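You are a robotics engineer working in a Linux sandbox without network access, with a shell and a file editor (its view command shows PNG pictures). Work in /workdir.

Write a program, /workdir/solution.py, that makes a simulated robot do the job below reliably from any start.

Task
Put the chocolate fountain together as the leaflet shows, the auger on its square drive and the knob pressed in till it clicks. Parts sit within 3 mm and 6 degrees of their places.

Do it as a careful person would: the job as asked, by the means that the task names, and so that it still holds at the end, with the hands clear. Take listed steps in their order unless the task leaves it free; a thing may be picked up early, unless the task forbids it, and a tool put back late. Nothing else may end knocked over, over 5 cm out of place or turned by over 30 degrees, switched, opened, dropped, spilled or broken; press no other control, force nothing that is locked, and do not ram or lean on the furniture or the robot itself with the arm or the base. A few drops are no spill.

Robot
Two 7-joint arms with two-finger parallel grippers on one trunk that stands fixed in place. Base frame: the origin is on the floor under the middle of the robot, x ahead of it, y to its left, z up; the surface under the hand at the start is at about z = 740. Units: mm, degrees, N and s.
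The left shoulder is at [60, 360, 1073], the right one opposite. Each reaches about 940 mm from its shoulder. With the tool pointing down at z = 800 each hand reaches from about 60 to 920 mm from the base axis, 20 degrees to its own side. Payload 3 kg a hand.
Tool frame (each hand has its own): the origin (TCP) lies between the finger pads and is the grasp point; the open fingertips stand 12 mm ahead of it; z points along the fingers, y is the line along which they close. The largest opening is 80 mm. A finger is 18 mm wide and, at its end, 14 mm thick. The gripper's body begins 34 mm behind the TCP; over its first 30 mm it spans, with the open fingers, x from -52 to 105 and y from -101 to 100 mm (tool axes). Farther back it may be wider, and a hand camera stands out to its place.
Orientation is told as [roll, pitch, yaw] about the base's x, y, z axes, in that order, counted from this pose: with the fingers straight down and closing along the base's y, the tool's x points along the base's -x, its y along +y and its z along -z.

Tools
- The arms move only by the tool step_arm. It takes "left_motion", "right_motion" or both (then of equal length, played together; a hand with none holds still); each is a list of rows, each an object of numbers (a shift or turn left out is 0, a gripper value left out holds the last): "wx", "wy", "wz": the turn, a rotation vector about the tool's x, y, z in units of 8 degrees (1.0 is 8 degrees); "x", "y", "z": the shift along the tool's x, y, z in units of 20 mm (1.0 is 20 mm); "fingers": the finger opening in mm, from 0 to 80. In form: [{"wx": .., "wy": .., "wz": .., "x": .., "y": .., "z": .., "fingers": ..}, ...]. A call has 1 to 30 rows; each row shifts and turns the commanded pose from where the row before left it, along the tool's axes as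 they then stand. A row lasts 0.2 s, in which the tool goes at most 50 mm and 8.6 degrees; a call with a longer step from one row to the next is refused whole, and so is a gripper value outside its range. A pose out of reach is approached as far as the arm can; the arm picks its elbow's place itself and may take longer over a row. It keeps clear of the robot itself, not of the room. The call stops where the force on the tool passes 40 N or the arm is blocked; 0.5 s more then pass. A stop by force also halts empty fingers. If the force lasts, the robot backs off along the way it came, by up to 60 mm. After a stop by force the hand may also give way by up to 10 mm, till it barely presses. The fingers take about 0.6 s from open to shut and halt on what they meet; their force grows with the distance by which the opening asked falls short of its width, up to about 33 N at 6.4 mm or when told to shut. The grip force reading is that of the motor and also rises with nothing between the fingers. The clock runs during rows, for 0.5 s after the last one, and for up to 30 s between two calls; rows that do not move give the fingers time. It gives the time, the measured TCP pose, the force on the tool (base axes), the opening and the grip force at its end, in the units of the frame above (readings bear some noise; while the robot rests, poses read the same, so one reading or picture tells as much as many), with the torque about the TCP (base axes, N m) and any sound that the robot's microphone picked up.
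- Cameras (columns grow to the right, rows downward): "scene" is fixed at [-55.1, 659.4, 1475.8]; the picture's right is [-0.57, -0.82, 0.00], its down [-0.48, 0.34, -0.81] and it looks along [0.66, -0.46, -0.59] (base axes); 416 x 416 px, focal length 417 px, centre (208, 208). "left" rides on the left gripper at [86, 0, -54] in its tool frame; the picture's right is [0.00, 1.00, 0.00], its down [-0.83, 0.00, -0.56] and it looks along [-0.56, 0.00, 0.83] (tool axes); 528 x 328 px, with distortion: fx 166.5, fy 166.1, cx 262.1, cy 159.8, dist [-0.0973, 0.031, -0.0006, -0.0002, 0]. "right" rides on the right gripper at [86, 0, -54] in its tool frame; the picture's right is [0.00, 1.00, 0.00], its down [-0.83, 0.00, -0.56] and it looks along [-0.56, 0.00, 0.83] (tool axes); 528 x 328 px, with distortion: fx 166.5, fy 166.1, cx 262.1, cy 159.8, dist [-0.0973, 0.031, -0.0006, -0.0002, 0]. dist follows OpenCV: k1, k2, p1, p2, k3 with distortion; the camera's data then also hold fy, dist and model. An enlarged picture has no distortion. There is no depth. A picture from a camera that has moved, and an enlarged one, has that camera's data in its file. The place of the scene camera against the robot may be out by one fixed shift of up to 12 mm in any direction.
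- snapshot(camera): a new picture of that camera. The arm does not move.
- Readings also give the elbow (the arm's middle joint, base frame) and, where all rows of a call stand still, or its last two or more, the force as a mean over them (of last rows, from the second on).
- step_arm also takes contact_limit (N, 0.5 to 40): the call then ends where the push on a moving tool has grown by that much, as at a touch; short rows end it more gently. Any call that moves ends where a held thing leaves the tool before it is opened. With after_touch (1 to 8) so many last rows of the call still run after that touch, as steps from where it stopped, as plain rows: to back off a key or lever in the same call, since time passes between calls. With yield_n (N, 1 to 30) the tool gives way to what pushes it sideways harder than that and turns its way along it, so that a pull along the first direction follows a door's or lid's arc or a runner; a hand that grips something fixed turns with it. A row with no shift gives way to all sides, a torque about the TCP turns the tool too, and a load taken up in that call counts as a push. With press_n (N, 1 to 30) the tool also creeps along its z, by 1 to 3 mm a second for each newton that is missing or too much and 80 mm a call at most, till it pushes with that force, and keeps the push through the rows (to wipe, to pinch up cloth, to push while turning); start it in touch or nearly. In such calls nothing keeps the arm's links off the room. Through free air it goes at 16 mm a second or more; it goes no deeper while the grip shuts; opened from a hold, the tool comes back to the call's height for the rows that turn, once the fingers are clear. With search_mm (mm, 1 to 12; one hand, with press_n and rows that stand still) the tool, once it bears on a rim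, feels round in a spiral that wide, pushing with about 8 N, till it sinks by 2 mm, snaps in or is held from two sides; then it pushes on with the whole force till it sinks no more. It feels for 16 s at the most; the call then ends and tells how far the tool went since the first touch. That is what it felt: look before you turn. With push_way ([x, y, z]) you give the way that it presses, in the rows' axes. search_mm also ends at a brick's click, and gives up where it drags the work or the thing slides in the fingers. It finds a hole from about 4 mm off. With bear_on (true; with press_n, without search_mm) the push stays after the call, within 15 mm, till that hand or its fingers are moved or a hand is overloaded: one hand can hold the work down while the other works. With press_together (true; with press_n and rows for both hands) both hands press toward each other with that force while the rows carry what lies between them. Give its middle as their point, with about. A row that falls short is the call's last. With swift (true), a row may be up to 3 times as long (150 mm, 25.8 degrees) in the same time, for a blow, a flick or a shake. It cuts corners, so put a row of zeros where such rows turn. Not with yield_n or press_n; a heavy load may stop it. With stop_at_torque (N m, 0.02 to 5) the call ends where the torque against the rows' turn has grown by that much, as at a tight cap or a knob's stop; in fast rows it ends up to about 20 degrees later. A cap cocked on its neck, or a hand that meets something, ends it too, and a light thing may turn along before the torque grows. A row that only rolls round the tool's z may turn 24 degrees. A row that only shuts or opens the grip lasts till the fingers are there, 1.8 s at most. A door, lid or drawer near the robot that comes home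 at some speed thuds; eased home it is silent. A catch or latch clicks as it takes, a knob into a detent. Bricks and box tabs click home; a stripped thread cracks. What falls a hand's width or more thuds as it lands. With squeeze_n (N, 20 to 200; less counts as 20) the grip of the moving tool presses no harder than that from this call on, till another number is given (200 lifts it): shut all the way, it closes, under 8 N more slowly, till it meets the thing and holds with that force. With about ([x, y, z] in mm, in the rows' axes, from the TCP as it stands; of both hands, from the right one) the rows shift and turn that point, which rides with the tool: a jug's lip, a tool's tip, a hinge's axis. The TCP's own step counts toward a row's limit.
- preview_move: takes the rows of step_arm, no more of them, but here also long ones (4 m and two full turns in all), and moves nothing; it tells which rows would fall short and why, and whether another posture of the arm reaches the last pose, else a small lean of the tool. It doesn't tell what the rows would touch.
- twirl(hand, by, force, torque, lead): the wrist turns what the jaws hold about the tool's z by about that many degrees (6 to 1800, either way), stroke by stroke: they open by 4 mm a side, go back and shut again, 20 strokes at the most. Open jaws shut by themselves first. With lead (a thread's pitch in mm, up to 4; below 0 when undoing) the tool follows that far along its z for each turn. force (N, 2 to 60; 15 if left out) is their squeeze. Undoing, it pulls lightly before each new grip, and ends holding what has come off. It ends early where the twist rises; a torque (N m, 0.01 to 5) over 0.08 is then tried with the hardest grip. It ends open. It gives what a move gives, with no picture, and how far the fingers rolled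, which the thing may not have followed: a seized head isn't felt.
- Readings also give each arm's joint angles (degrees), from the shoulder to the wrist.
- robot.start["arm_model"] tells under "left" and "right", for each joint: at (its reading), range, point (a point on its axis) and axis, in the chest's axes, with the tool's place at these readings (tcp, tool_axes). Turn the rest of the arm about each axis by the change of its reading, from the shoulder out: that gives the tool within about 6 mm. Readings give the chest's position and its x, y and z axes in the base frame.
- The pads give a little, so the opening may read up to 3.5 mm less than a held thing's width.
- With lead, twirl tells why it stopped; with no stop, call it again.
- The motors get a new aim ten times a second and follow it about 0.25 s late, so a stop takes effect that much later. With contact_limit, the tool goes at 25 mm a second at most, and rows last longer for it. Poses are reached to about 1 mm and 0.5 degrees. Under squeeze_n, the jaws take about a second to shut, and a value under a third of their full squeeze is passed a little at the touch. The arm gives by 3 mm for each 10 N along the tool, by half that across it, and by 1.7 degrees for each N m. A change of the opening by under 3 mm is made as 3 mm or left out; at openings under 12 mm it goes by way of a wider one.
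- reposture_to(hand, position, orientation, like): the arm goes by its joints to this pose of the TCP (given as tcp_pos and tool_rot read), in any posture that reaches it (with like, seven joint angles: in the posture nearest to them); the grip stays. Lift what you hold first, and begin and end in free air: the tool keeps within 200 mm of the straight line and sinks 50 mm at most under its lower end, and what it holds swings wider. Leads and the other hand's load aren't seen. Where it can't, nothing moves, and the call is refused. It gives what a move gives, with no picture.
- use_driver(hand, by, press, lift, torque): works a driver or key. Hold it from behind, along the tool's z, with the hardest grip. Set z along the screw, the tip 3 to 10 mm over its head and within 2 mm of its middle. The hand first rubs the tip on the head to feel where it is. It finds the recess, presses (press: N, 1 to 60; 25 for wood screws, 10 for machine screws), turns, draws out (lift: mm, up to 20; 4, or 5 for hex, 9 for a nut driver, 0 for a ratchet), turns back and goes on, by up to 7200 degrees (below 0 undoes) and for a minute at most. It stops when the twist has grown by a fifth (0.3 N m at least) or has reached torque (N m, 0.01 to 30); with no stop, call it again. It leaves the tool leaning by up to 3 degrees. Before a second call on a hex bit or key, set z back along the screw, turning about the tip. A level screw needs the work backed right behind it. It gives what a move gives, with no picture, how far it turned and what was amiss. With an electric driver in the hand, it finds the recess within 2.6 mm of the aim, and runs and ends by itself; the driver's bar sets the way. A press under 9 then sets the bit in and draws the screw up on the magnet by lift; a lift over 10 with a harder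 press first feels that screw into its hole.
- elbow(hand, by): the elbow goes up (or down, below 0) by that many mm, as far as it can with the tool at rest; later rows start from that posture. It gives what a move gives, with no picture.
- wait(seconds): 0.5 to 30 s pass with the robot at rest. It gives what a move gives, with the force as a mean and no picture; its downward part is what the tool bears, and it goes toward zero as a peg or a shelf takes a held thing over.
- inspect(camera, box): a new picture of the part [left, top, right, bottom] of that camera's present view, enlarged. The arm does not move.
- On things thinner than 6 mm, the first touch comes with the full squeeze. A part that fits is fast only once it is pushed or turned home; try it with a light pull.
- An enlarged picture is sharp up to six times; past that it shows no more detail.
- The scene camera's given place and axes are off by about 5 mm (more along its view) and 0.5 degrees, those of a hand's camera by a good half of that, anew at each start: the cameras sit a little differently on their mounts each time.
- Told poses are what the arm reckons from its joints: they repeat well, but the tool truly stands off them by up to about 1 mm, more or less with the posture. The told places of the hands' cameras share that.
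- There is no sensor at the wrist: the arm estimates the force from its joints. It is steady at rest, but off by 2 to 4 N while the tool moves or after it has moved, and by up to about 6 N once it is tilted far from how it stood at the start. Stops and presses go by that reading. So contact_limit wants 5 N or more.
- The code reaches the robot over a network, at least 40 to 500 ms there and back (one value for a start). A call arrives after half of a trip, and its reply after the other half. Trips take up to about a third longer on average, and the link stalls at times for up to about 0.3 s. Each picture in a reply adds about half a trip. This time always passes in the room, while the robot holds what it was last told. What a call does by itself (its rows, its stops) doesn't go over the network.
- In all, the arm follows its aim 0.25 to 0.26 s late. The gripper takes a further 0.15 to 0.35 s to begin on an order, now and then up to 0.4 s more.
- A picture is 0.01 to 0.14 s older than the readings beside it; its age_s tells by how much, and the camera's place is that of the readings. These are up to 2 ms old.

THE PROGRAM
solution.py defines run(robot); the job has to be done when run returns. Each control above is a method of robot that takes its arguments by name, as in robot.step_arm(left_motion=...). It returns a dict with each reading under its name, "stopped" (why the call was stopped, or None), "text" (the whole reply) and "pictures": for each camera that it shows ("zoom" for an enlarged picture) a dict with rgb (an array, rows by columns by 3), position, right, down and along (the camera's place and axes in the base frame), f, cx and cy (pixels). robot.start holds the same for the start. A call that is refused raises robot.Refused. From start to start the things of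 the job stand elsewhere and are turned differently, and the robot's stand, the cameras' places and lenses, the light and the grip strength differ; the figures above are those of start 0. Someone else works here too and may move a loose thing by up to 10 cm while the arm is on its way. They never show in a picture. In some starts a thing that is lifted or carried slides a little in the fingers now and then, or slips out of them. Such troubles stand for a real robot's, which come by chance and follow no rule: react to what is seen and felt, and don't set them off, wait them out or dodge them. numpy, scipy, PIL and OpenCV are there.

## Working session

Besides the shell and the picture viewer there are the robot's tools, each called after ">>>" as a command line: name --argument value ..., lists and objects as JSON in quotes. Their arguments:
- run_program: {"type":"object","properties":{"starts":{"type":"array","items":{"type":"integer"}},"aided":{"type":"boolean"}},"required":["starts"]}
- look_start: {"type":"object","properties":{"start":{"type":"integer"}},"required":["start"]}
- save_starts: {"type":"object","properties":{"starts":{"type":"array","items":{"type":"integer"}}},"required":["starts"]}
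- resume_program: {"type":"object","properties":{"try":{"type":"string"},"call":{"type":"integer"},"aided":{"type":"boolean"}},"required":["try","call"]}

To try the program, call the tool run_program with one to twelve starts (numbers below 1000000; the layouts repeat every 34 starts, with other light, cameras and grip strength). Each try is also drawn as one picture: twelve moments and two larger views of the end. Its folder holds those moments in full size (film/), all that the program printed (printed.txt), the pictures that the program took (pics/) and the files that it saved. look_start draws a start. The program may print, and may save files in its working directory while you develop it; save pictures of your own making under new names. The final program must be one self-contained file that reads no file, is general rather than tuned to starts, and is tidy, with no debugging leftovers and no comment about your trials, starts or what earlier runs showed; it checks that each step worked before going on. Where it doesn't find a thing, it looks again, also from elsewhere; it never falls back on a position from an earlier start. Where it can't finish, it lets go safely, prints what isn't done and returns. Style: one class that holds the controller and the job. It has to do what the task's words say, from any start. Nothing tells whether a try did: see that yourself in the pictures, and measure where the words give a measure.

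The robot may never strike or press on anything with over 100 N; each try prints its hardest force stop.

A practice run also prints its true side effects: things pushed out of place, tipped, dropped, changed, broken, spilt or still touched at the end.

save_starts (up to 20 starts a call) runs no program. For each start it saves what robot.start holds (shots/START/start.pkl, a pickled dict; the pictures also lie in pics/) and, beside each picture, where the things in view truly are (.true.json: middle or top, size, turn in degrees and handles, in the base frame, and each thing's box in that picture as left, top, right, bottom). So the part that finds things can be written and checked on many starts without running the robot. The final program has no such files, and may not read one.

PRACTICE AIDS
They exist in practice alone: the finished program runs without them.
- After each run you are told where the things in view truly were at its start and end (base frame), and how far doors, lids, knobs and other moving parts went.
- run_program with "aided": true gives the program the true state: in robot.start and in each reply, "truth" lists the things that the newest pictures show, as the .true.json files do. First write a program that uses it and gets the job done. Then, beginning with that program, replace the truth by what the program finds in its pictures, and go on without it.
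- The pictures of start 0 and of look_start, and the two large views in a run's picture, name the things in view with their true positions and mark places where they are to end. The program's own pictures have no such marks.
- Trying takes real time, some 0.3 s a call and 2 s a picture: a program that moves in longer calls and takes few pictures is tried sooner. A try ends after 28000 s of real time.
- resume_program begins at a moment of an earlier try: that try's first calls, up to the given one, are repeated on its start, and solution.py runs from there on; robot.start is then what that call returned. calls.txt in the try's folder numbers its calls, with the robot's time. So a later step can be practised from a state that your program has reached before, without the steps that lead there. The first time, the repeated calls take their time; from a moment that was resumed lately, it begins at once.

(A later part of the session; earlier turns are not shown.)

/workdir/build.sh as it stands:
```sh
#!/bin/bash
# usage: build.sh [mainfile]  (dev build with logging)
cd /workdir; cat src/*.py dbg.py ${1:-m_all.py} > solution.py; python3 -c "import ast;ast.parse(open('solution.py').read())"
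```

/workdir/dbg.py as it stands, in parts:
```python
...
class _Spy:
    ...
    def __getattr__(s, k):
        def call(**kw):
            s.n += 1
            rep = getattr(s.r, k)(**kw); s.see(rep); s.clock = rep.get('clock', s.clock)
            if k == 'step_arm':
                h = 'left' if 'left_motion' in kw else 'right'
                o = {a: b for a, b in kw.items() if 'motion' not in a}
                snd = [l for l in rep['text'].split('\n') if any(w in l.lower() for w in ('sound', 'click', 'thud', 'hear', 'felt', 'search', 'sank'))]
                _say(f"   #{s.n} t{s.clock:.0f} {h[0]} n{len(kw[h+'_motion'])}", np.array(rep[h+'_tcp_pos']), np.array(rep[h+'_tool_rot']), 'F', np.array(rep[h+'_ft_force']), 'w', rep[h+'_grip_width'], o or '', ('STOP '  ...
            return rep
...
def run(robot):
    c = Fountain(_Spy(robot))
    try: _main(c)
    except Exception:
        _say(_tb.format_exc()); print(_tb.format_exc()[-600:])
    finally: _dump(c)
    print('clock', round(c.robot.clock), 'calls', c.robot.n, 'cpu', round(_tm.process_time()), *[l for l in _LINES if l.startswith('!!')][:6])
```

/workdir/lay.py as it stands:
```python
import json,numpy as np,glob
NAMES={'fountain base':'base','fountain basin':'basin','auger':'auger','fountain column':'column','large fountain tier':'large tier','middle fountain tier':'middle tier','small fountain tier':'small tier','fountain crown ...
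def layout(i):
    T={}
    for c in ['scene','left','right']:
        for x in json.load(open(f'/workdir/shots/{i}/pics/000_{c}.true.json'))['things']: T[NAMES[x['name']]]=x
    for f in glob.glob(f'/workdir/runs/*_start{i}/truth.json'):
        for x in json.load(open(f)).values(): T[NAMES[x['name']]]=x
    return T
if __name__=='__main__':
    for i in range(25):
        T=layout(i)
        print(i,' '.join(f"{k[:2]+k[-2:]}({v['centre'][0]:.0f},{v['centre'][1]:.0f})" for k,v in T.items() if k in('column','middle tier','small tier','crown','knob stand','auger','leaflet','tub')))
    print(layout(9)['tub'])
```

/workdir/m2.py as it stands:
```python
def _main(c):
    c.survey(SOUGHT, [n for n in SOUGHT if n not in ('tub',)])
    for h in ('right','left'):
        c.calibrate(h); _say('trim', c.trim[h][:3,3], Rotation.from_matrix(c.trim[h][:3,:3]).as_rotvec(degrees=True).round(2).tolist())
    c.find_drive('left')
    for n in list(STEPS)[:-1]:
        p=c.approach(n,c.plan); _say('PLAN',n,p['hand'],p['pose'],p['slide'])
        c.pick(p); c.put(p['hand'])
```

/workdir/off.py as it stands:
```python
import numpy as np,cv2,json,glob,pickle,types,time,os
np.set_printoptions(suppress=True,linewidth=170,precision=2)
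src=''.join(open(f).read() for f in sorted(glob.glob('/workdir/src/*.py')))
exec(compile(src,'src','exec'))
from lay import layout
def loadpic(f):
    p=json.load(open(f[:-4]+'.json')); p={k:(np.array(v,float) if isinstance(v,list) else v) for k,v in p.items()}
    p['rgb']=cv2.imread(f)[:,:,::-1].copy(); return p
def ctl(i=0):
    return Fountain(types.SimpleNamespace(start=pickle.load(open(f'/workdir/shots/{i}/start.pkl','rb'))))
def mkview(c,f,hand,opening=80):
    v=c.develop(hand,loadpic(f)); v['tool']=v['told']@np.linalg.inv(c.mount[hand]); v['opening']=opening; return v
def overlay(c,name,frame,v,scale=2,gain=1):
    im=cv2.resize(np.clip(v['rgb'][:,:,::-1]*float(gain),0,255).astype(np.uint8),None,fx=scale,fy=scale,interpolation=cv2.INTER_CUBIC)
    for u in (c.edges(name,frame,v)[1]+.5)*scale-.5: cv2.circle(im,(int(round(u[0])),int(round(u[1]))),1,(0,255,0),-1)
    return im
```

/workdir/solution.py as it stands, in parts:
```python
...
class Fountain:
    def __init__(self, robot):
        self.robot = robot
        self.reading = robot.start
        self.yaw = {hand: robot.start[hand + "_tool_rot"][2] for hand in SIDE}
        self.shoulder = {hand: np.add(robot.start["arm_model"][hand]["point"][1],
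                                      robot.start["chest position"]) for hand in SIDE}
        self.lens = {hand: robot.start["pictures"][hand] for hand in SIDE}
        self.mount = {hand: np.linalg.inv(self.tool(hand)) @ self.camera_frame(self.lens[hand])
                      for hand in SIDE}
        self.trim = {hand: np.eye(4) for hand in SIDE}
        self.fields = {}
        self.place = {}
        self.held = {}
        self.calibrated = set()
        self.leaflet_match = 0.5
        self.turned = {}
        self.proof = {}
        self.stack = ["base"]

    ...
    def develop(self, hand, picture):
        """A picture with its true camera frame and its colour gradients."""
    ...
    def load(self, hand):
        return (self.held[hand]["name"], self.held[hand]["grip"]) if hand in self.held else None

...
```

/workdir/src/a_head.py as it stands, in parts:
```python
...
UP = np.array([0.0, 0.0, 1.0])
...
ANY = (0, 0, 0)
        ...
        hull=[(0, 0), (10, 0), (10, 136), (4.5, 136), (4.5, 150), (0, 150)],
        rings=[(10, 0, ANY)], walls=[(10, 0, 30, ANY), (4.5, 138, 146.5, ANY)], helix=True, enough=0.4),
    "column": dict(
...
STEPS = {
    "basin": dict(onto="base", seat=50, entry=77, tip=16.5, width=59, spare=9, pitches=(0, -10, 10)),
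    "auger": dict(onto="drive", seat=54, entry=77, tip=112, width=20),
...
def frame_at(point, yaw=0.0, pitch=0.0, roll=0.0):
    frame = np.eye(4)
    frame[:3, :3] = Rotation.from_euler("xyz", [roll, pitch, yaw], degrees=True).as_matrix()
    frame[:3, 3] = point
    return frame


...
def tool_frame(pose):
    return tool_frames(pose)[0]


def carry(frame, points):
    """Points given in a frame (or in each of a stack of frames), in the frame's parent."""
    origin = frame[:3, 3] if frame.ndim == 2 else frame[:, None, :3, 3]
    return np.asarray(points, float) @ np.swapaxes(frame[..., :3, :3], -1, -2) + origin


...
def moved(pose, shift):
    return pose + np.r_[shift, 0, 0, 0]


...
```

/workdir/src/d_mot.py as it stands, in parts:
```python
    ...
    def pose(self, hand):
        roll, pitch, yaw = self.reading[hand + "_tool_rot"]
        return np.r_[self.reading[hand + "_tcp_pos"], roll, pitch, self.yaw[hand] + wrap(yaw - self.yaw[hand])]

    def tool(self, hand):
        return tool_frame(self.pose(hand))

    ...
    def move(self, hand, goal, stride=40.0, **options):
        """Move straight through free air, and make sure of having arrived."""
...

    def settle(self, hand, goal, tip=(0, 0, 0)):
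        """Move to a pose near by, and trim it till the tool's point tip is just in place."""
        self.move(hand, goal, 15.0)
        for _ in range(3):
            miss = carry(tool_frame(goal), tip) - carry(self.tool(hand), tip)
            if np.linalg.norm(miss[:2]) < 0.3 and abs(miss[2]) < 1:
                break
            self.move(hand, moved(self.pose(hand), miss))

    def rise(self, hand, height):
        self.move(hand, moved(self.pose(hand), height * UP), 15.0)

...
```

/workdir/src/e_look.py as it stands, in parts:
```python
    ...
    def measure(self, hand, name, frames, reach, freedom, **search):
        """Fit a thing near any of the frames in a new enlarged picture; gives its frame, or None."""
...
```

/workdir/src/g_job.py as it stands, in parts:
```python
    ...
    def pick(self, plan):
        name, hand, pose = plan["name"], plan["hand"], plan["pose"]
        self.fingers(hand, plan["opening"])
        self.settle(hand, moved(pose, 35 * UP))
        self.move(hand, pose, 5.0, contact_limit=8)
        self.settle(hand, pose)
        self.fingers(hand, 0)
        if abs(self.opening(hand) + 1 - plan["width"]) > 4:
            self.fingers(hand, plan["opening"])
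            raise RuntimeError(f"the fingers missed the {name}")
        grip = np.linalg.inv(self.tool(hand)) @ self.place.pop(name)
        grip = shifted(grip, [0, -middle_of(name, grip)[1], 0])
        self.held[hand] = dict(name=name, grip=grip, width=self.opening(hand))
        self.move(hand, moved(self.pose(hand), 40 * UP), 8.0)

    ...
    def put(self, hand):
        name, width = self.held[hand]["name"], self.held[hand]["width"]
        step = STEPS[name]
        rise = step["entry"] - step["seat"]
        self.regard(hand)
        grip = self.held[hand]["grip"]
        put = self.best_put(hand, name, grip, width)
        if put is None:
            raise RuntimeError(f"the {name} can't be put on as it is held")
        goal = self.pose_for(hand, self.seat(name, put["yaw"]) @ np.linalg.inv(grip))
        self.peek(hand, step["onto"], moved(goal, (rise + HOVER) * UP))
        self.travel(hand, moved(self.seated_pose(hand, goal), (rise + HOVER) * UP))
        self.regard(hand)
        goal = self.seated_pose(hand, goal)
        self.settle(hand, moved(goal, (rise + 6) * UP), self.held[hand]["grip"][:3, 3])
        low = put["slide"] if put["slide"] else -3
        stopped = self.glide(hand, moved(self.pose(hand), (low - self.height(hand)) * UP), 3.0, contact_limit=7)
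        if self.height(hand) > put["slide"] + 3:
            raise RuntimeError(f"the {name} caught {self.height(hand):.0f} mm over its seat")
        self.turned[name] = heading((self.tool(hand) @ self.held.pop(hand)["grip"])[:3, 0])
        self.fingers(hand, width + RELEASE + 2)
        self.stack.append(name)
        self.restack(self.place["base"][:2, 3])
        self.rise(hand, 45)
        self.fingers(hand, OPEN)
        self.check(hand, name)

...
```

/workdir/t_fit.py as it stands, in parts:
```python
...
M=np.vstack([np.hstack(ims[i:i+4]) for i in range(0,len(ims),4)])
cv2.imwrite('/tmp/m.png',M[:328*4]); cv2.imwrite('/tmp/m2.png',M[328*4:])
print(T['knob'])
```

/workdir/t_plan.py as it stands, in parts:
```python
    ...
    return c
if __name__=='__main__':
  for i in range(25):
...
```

```bash
cd /workdir; wc -l src/*.py solution.py; awk '/^trim/{n++} n>=2' runs/011_start0/log.txt | cut -c1-230
cat > ov.py <<'E'
# usage: ov.py rundir cols scale n1 n2 ... (call numbers) | name=xxx
from off import *
import sys
def logviews(d):
    L=pickle.load(open(d+'/log.pkl','rb')); files=sorted(glob.glob(d+'/pics/*.json'))
    J=[(f,json.load(open(f))) for f in files if 'true' not in f]
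    for e in L['log']:
        v=e['view']
        e['file']=next((f[:-5]+'.png' for f,j in J if abs(j['f']-v['f'])<1e-6 and np.allclose(j['position'],v['position']) and np.allclose(j['along'],v['along']) and abs(j['cx']-v['cx'])<1e-6),None)
    return L
def restore(c,e):
    v=c.develop(e['view']['hand'],loadpic(e['file'])); v.update(e['view']); c.place=dict(e['place']); c.held=e['held']; return v
if __name__=='__main__':
    d=sys.argv[1]; cols=int(sys.argv[2]); sc=float(sys.argv[3]); sel=sys.argv[4:]
    c=ctl(0); ims=[]
    for e in logviews(d)['log']:
        if str(e['n']) in sel or e['name'] in sel:
            v=restore(c,e); o=overlay(c,e['name'],e['F'],v,sc,max(1,90/v['rgb'].mean()))[::-1,::-1].copy()
            cv2.putText(o,f"#{e['n']} {e['name']} q{e['q']:.2f}",(3,14),0,.5,(0,255,255)); ims.append(cv2.resize(o,(int(528*sc),int(328*sc))))
    while len(ims)%cols: ims.append(ims[0]*0)
    cv2.imwrite('/tmp/m.png',np.vstack([np.hstack(ims[i:i+cols]) for i in range(0,len(ims),cols)]))
E
python3 ov.py runs/011_start0 4 1 $(awk '/^trim/{n++} n>=2' runs/011_start0/log.txt | grep seek | sed 's/ *#\([0-9]*\).*/\1/')
```

```text
   204 src/a_head.py
   123 src/b_geom.py
   241 src/c_vis.py
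   106 src/d_mot.py
   144 src/e_look.py
    66 src/f_plan.py
   136 src/g_job.py
  1083 solution.py
  2103 total
trim [-1.2  0.   8.3] [0.16, 0.13, 0.1]
  #52 seek drive l q0.86 [612.5  76.9 740. ] lean 0.0 yaw -0.9 d [-0.1  0.2  0. ]  0.1s
>> park right
   #53 t68 l n16 [603.8 221.9 860.5] [  0.2   0.  -94.9] F [-0.7  1.4 -0.1] w 79.9  
   #54 t71 l n15 [595.7 356.6 834.3] [ 0.   0.  -0.1] F [-0.1 -0.7 -0.8] w 79.9  
  #55 seek basin l q0.97 [594.9 356.2 740.1] lean 0.0 yaw 0.0 d [-0.5 -0.3  0.1] truth d[0.9 0.2 0.1] yaw 166.0 tilt 0 0.0s
PLAN basin left [594.9 356.2 768.5   0.    0.    0. ] 0.0
>> pick
   #56 t73 l n3 [595.6 356.4 834.3] [ 0.   0.  -0.2] F [-0.1 -0.9 -0.8] w 68.0  
   #57 t74 l n4 [595.  356.  803.3] [0.  0.1 0.3] F [ 0.5  1.  -0.2] w 68.0  
   #58 t77 l n8 [594.6 356.  768.5] [ 0.   0.1 -0.2] F [-0.2  0.   1. ] w 68.0 {'contact_limit': 8} 
   #59 t78 l n2 [594.6 356.  768.5] [ 0.   0.1 -0.2] F [ 0.3 -0.6 -0.3] w 68.0  
   #60 t79 l n2 [595.  356.8 768.4] [ 0.   0.1 -0.2] F [ 0.7 -0.5  0. ] w 68.0  
   #61 t80 l n2 [595.  355.8 768.5] [ 0.   0.1 -0.2] F [0.7 0.7 0.4] w 68.0  
   #62 t81 l n2 [595.  355.9 768.5] [ 0.   0.1 -0.2] F [0.9 0.7 0.1] w 68.0  
   #63 t82 l n3 [595.5 356.2 768.5] [ 0.4 -0.1  0.2] F [ 0.5  0.5 -0.4] w 58.0  
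   #64 t84 l n6 [595.  356.2 808.2] [ 0.4 -0.1  0.2] F [-0.4  1.4 -1.6] w 58.0  
>> put left
  #65 seek basin l q0.81 [594.3 356.4 780. ] lean 0.0 yaw -0.0 d [-0.1  0.1  0.3] truth d[1.3 0.3 0. ] yaw 166.0 tilt 0 0.1s
   #66 t87 l n9 [563.6 147.4 902.6] [ -0.1  -0.2 -14.8] F [ 0.7  1.7 -1.5] w 57.7  
   #67 t90 l n9 [533.7 -62.7 866.3] [  0.8  -0.2 -29.9] F [ 1.   0.7 -1.7] w 57.5  
  #68 seek base l q0.98 [613.5  77.3 740. ] lean 0.0 yaw 0.0 d [ 0.9  0.6 -0. ] truth d[2.5 1.3 0.5] yaw -92.0 tilt 0 0.0s
   #69 t91 l n4 [574.7   7.9 901.8] [  0.4   0.2 -29.9] F [ 0.4 -0.3 -0.7] w 57.5  
   #70 t93 l n4 [613.5  77.3 867. ] [  0.4  -0.3 -29.6] F [ 0.1 -0.3 -1.8] w 57.5  
  #71 seek basin l q0.79 [613.6  77.6 834.3] lean 0.3 yaw -29.8 d [ 0.5 -0.2 -4.5] truth d[1.5 0.5 0.3] yaw 139.0 tilt 0 0.1s
   #72 t94 l n2 [613.7  76.9 855.9] [  0.4  -0.3 -30.1] F [ 0.1  0.3 -1.4] w 57.5  
   #73 t98 l n14 [613.7  76.7 823.2] [  0.3  -0.3 -30.1] F [0.5 0.6 0.3] w 57.5 {'contact_limit': 7} STOP stopped in row 14 (left hand): the force on the tool changed by as much as was asked; the commanded pose now lies on the row
   #74 t99 l n3 [613.7  76.7 823.2] [  0.3  -0.3 -30.1] F [0.7 0.6 0. ] w 69.4  
   #75 t101 l n4 [613.6  76.8 868.7] [  0.2  -0.3 -30. ] F [ 0.5 -0.7 -0.8] w 69.4  
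   #76 t102 l n3 [613.7  76.9 868.2] [  0.3  -0.3 -30. ] F [-0.6  0.2  0.4] w 79.5  
>> check left basin
  #77 seek basin l q0.95 [613.5  77.2 790.3] lean 0.1 yaw -30.3 d [ 0.  -0.   0.3] truth d[1.5 1.2 0.3] yaw 138.0 tilt 0 0.0s
>> park right
   #78 t104 l n5 [702.3 139.9 985.7] [  0.1  -0.1 -22.7] F [-0.3  0.5  0.4] w 79.5  
   #79 t106 l n4 [791.3 204.6 950.3] [  0.1   0.1 -15.1] F [ 0.4  0.1 -0.9] w 79.5  
  #80 seek auger stand l q0.91 [789.5 204.6 740. ] lean 0.0 yaw 6.5 d [-1.6  1.1  0. ] truth d[  0.5   1.6 -10. ] yaw -83.0 tilt 0 0.2s
PLAN auger left [789.5 204.6 886.    0.    0.  -15. ] 0.0
>> pick
   #81 t108 l n3 [791.2 204.2 950.8] [  0.1   0.  -15.1] F [ 0.1  0.2 -0.5] w 38.2  
   #82 t109 l n3 [790.3 204.  921.4] [ -0.3   0.2 -14.7] F [-0.2  0.4  0.6] w 38.2  
   #83 t110 l n2 [789.2 205.1 920.9] [ -0.2   0.1 -14.8] F [ 0.6  0.7 -0.1] w 38.2  
   #84 t111 l n2 [788.8 204.2 920.9] [ -0.2   0.1 -14.8] F [ 0.7  1.  -0.4] w 38.2  
   #85 t112 l n2 [790.1 204.3 920.9] [ -0.2   0.1 -14.8] F [-0.2  1.5  0.5] w 38.2  
   #86 t115 l n8 [789.6 205.1 886.2] [ -0.2   0.1 -14.8] F [-0.7  0.2  0.7] w 38.2 {'contact_limit': 8} 
   #87 t116 l n2 [789.  204.3 886. ] [  0.3  -0.1 -14.8] F [0.1 0.8 0.5] w 38.2  
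   #88 t117 l n2 [788.9 204.4 886. ] [  0.3  -0.1 -14.8] F [0.2 0.9 0.4] w 38.2  
   #89 t118 l n2 [790.3 204.7 886.1] [  0.3   0.  -14.8] F [-0.9  0.1  0.3] w 38.2  
   #90 t119 l n2 [788.9 204.8 885.2] [  0.3  -0.1 -14.8] F [ 0.1  0.2 -0.1] w 38.2  
   #91 t120 l n3 [789.  204.7 885.3] [  0.3  -0.1 -15.3] F [ 1.   0.  -0.9] w 20.4  
   #92 t122 l n6 [788.5 204.5 925.6] [  0.3  -0.1 -15.3] F [ 0.3  0.6 -0.5] w 20.4  
>> put left
  #93 seek auger l q0.82 [787.4 204.6 806.5] lean 0.3 yaw 6.5 d [-1.6 -0.1  4.2] truth d[-0.2  1.7  4.5] yaw -83.0 tilt 0 0.1s
   #94 t125 l n6 [701.7 141.1 983.1] [  0.5  -0.1 -18.7] F [0.6 0.4 0.1] w 20.4  
   #95 t126 l n5 [614.3  76.8 983.6] [  0.6  -0.4 -22.6] F [0.3 0.8 0. ] w 20.4  
  #96 seek drive l q0.95 [612.4  76.7 740. ] lean 0.0 yaw -2.1 d [-1.1 -0.6  0. ]  0.1s
   #97 t128 l n2 [612.9  75.6 957.6] [  0.1  -0.3 -24.1] F [-0.3  0.7 -0.4] w 20.4  
  #98 seek auger l q0.81 [612.9  74.8 838.2] lean 0.7 yaw -2.3 d [ 0.9 -0.4 -0.3] truth d[0.8 1.  4.2] yaw -92.0 tilt 0 0.1s
   #99 t129 l n3 [611.   77.4 942.8] [  0.5  -0.9 -24.1] F [-0.5  0.8 -0.1] w 20.4  
   #100 t132 l n12 [611.6  77.4 917.5] [  0.7  -1.1 -24.1] F [-1.4  1.   0.7] w 20.4 {'contact_limit': 7} STOP stopped in row 11 (left hand): the force on the tool changed by as much as was asked; the commanded pose now lies on th
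!! put the auger caught 4 mm over its seat
Traceback (most recent call last):
  File "solution.py", line 1071, in run
    try: _main(c)
         ~~~~~^^^
  File "solution.py", line 1083, in _main
    c.pick(p); c.put(p['hand'])
               ~~~~~^^^^^^^^^^^
  File "solution.py", line 1049, in g
    try: return f(self, *a, **k)
                ~^^^^^^^^^^^^^^^
  File "solution.py", line 997, in put
    raise RuntimeError(f"the {name} caught {self.height(hand):.0f} mm over its seat")
RuntimeError: the auger caught 4 mm over its seat
```

View /tmp/m.png

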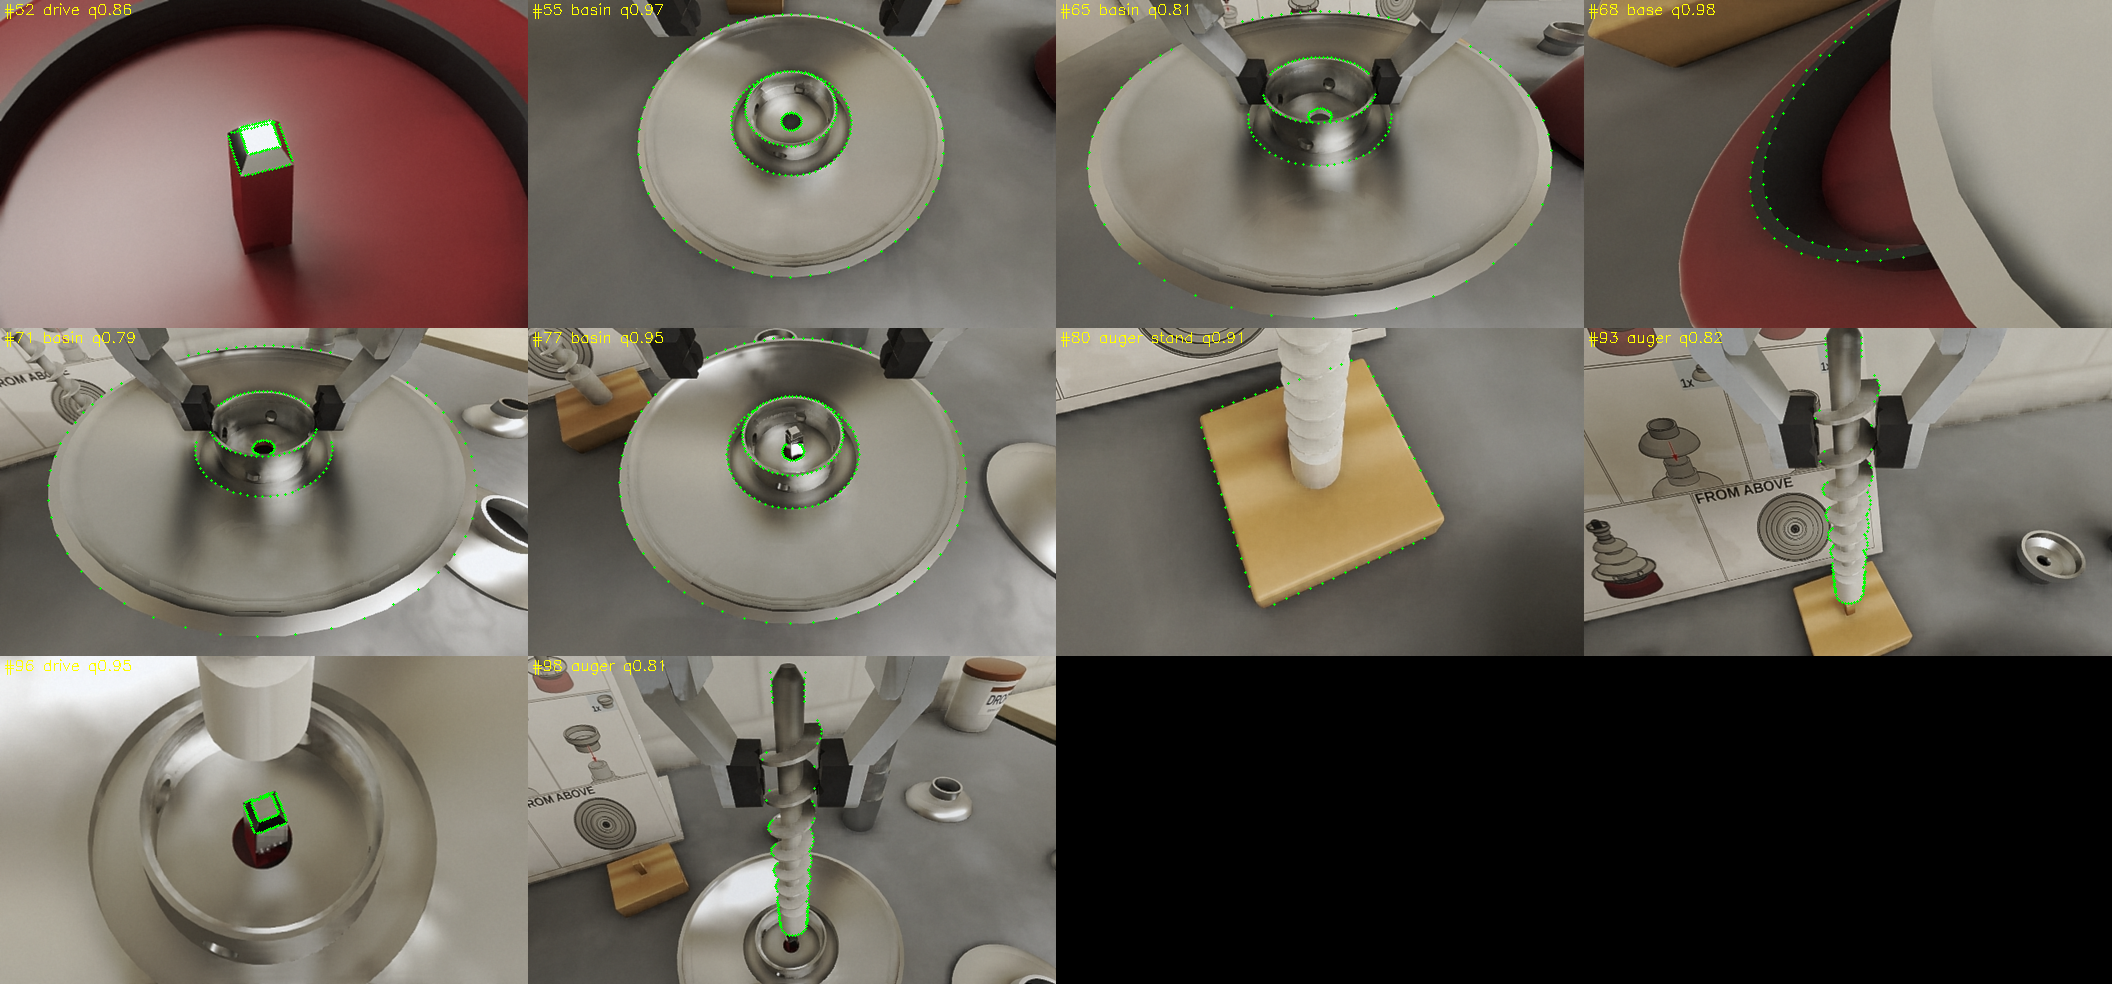

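```bash
cd /workdir; python3 - <<'E'
s=open('src/g_job.py').read()
s=s.replace('''        self.settle(hand, moved(pose, 35 * UP))
        self.move(hand, pose, 5.0, contact_limit=8)
        self.settle(hand, pose)
''','''        self.settle(hand, moved(pose, 30 * UP), 1.0)
        self.move(hand, pose, 5.0, contact_limit=8)
        self.settle(hand, pose, 1.0)
        if name == "auger":
            quarters = [self.place[name] @ frame_at([0, 0, 0], turn) for turn in (0, 90, 180, 270)]
            frame = self.measure(hand, name, quarters, 1.5, [1, 1, 0.2, 0.01, 0.01, 0.01])
            if frame is None:
                raise RuntimeError("can't make out the auger")
            self.place[name][:3, :3] = frame[:3, :3]
''').replace('''(rise + 6) * UP), self.held''','''(rise + 6) * UP), 0.5, self.held''')
open('src/g_job.py','w').write(s)
s=open('src/d_mot.py').read()
a=s.index('    def settle'); b=s.index('    def rise')
s=s[:a]+'''    def settle(self, hand, goal, tolerance, tip=(0, 0, 0)):
        """Move to a pose near by, and trim it till the tool's point tip is in place."""
        if np.abs(self.pose(hand) - goal).max() > 1.5:
            self.move(hand, goal, 15.0)
        for _ in range(4):
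            miss = carry(tool_frame(goal), tip) - carry(self.tool(hand), tip)
            if np.linalg.norm(miss[:2]) < tolerance and abs(miss[2]) < 1:
                break
            self.move(hand, moved(self.pose(hand), 0.8 * miss))

'''+s[b:]
open('src/d_mot.py','w').write(s)
s=open('src/a_head.py').read()
s=s.replace("rings=[(10, 0, ANY)], walls","rings=[(10, 0, ANY), (4.5, 146.5, ANY), (2, 150, ANY)], walls")
s=s.replace("tip=16.5, width=59, spare=9","tip=15, width=59, spare=7")
open('src/a_head.py','w').write(s)
s=open('dbg.py').read()
s=s.replace("('STOP ' + rep['stopped'])","('STOP ' + rep['stopped'][:18] + rep['stopped'][30:75])")
s=s.replace("print(_tb.format_exc()[-600:])","print(_tb.format_exc()[-130:])")
open('dbg.py','w').write(s)
E
./build.sh m2.py
cat > lg.sh <<'E'
#!/bin/bash
# lg.sh run [from-pattern] : log from pattern on
awk -v p="${2:-PLAN}" '$0~p{f=1} f' /workdir/runs/$1/log.txt | grep -vE '^(  File|    [a-z~ ^]|Traceback|>> park)' | cut -c1-200
E
chmod +x lg.sh
```

```text
(no output)
```

>>> run_program --starts '[0,5]' --aided true

```text
start 0: the program ran to its end; ended at 73 s after 56 calls; force stops 0; side effects: none; picture: runs/012_start0/film.png
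truly, at the start (base frame, mm): fountain base middle [611.0, 76.0, 778.0], turned -92.0 degrees; fountain basin middle [594.0, 356.0, 757.0], turned 166.0 degrees; auger middle [789.0, 203.0, 837.0], turned -83.0 degrees; fountain column middle [779.0, -116.0, 824.0], turned -67.0 degrees; large fountain tier middle [477.0, -110.0, 756.0], turned 92.0 degrees; middle fountain tier middle [765.0, -271.0, 756.0], turned -149.0 degrees; small fountain tier middle [562.0, -349.0, 756.0], turned 20.0 degrees; fountain crown middle [791.0, -1.0, 753.0], turned 52.0 degrees; crown knob middle [748.0, 486.0, 751.0], turned -163.0 degrees; auger stand middle [789.0, 203.0, 761.0], turned -83.0 degrees; knob stand middle [765.0, 395.0, 750.0], turned -90.0 degrees
truly, at the end (base frame, mm): fountain base middle [611.0, 76.0, 778.0], turned -92.0 degrees; fountain basin middle [594.0, 356.0, 757.0], turned 166.0 degrees; auger middle [789.0, 203.0, 837.0], turned -83.0 degrees; fountain column middle [779.0, -116.0, 824.0], turned -67.0 degrees; large fountain tier middle [477.0, -110.0, 756.0], turned 92.0 degrees; middle fountain tier middle [765.0, -271.0, 756.0], turned -149.0 degrees; small fountain tier middle [562.0, -349.0, 756.0], turned 20.0 degrees; fountain crown middle [791.0, -1.0, 753.0], turned 52.0 degrees; crown knob middle [748.0, 486.0, 751.0], turned -163.0 degrees; knob stand middle [765.0, 395.0, 750.0], turned -90.0 degrees; auger stand middle [789.0, 203.0, 761.0], turned -83.0 degrees; leaflet middle [947.0, 359.0, 873.0], turned -90.0 degrees
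he force on the tool changed by as much as was asked; the commanded pose now lies on the row's line, as far along as the tool got

clock 73 calls 56 cpu 6 !! pick the left arm was stopped: stopped in row 7 (left hand): the force on the tool changed by as much as was asked; the commanded pose now lies on the row's line, as far along as the tool got

start 5: the program ran to its end; ended at 56 s after 57 calls; force stops 0; side effects: none; picture: runs/012_start5/film.png
truly, at the start (base frame, mm): fountain base middle [557.0, -4.0, 778.0], turned 95.0 degrees; fountain basin middle [498.0, 243.0, 757.0], turned -177.0 degrees; auger middle [701.0, 182.0, 837.0], turned -90.0 degrees; fountain column middle [724.0, 18.0, 824.0], turned -159.0 degrees; large fountain tier middle [599.0, -216.0, 756.0], turned -127.0 degrees; middle fountain tier middle [796.0, -231.0, 756.0], turned 162.0 degrees; small fountain tier middle [695.0, -436.0, 756.0], turned -79.0 degrees; fountain crown middle [830.0, -74.0, 753.0], turned -123.0 degrees; crown knob middle [773.0, 423.0, 751.0], turned 105.0 degrees; auger stand middle [701.0, 182.0, 761.0], turned -90.0 degrees; knob stand middle [765.0, 345.0, 750.0], turned -90.0 degrees
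truly, at the end (base frame, mm): fountain base middle [557.0, -4.0, 778.0], turned 95.0 degrees; fountain basin middle [498.0, 243.0, 757.0], turned -177.0 degrees; auger middle [701.0, 182.0, 837.0], turned -90.0 degrees; fountain column middle [724.0, 18.0, 824.0], turned -159.0 degrees; large fountain tier middle [599.0, -216.0, 756.0], turned -127.0 degrees; middle fountain tier middle [796.0, -231.0, 756.0], turned 162.0 degrees; small fountain tier middle [695.0, -436.0, 756.0], turned -79.0 degrees; fountain crown middle [830.0, -74.0, 753.0], turned -123.0 degrees; crown knob middle [773.0, 423.0, 751.0], turned 105.0 degrees; auger stand middle [701.0, 182.0, 761.0], turned -90.0 degrees
olution.py", line 772, in survey
    raise RuntimeError("can't find the " + ", ".join(missing))
RuntimeError: can't find the knob

clock 56 calls 57 cpu 11 !! survey can't find the knob
```

```bash
cd /workdir; ./lg.sh 012_start0 | head; grep -E "seek knob [lr]" runs/012_start5/log.txt runs/012_start0/log.txt| cut -c1-170; python3 ov.py runs/012_start5 4 1 knob
```

```text
PLAN basin left [594.9 356.5 767.    0.    0.   -0. ] 0.0
>> pick
   #54 t69 l n3 [594.9 355.4 832.7] [-0.2 -0.2  0.3] F [1.9 0.4 0.7] w 65.9  
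   #55 t70 l n4 [594.4 356.5 796.8] [ 0.2  0.2 -0.2] F [0.4 0.4 0. ] w 65.9  
   #56 t73 l n7 [595.2 357.  768.3] [-0.1 -0.1 -0.2] F [-0.8  0.4  2.8] w 65.9 {'contact_limit': 8} STOP stopped in row 7 (the force on the tool changed by as much as w
!! pick the left arm was stopped: stopped in row 7 (left hand): the force on the tool changed by as much as was asked; the commanded pose now lies on the row's line, as far along as the tool got
RuntimeError: the left arm was stopped: stopped in row 7 (left hand): the force on the tool changed by as much as was asked; the commanded pose now lies on the row's line, as far along as the tool got

runs/012_start5/log.txt:  #10 seek knob r q0.00 [823.7 105.1 751. ] lean 90.0 yaw -120.0 d [  3.2 -22.1   0. ] truth d[  60.5 -301.     0. ] yaw 105.0 tilt 90 0.1s
runs/012_start5/log.txt:  #11 seek knob r q0.42 [1050.7   80.4  751.5] lean 90.0 yaw -55.1 d [ 16.2 -26.8   0.5] truth d[ 266.5 -326.7    0.5] yaw 105.0 tilt 90 0.2s
runs/012_start5/log.txt:  #18 seek knob l q0.50 [766.6 440.4 750.5] lean 90.0 yaw 104.7 d [12.1 26.3 -0.5] truth d[-1.4 -1.5 -0.5] yaw 105.0 tilt 90 0.2s
runs/012_start5/log.txt:  #22 seek knob r q0.00 [ 971.8 -641.2  751. ] lean 90.0 yaw -120.0 d [  5.3 -27.3   0. ] truth d[  208.5 -1047.4     0. ] yaw 105.0 tilt 90 0.1s
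runs/012_start5/log.txt:  #25 seek knob l q0.42 [699.7 222.6 751.1] lean 90.0 yaw 12.7 d [43.2 -2.5  0.1] truth d[ -92.3 -204.7    0.1] yaw 105.0 tilt 90 0.3s
runs/012_start5/log.txt:  #26 seek knob l q0.54 [766.3 440.9 751.4] lean 90.0 yaw 105.2 d [13.8 13.8  0.4] truth d[-1.6 -0.9  0.4] yaw 105.0 tilt 90 0.3s
runs/012_start5/log.txt:  #29 seek knob l q0.51 [1067.    26.2  749.1] lean 90.0 yaw -79.0 d [20.5 -5.4 -1.9] truth d[ 290.3 -377.6   -1.9] yaw 105.0 tilt 90 0.2s
runs/012_start5/log.txt:  #30 seek knob l q0.50 [769.  442.4 747.1] lean 90.0 yaw 105.2 d [18.5 14.8 -3.9] truth d[ 1.1  0.6 -3.9] yaw 105.0 tilt 90 0.3s
runs/012_start5/log.txt:  #33 seek knob r q0.31 [ 706.1 -395.9  748.8] lean 90.0 yaw 120.2 d [ 9.6  0.5 -2.2] truth d[ -57.1 -835.7   -2.2] yaw 105.0 tilt 90 0.3s
runs/012_start5/log.txt:  #36 seek knob l q0.42 [846.9  73.7 750.6] lean 90.0 yaw -89.7 d [ 26.4 -27.4  -0.4] truth d[  73.8 -329.8   -0.4] yaw 105.0 tilt 90 0.3s
runs/012_start5/log.txt:  #41 seek knob r q0.19 [695.4 260.2 750.7] lean 90.0 yaw 78.4 d [24.9 24.8 -0.3] truth d[ -81.6 -181.9   -0.3] yaw 105.0 tilt 90 0.2s
runs/012_start5/log.txt:  #45 seek knob l q0.22 [692.  221.5 751.1] lean 90.0 yaw -107.1 d [ 13.5 -15.3   0.1] truth d[ -75.3 -182.8    0.1] yaw 105.0 tilt 90 0.2s
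runs/012_start5/log.txt:  #51 seek knob l q0.47 [699.9 224.4 749.8] lean 90.0 yaw 16.8 d [45.4  1.7 -1.2] truth d[ -91.8 -204.2   -1.2] yaw 105.0 tilt 90 0.2s
runs/012_start5/log.txt:  #52 seek knob l q0.45 [767.7 440.3 748.5] lean 90.0 yaw 105.8 d [17.2 11.6 -2.5] truth d[ 0.1 -1.4 -2.5] yaw 105.0 tilt 90 0.3s
runs/012_start0/log.txt:  #12 seek knob l q0.55 [837.6 168.8 750.7] lean 90.0 yaw -90.1 d [ 15.1 -25.2  -0.3] truth d[  89.6 -297.7   -0.3] yaw -163.0 tilt 90 0.2s
runs/012_start0/log.txt:  #49 seek knob l q0.55 [842.  166.3 751. ] lean 90.0 yaw -90.1 d [ 4.4 -2.5  0. ] truth d[  94.1 -300.2    0. ] yaw -163.0 tilt 90 0.0s
```

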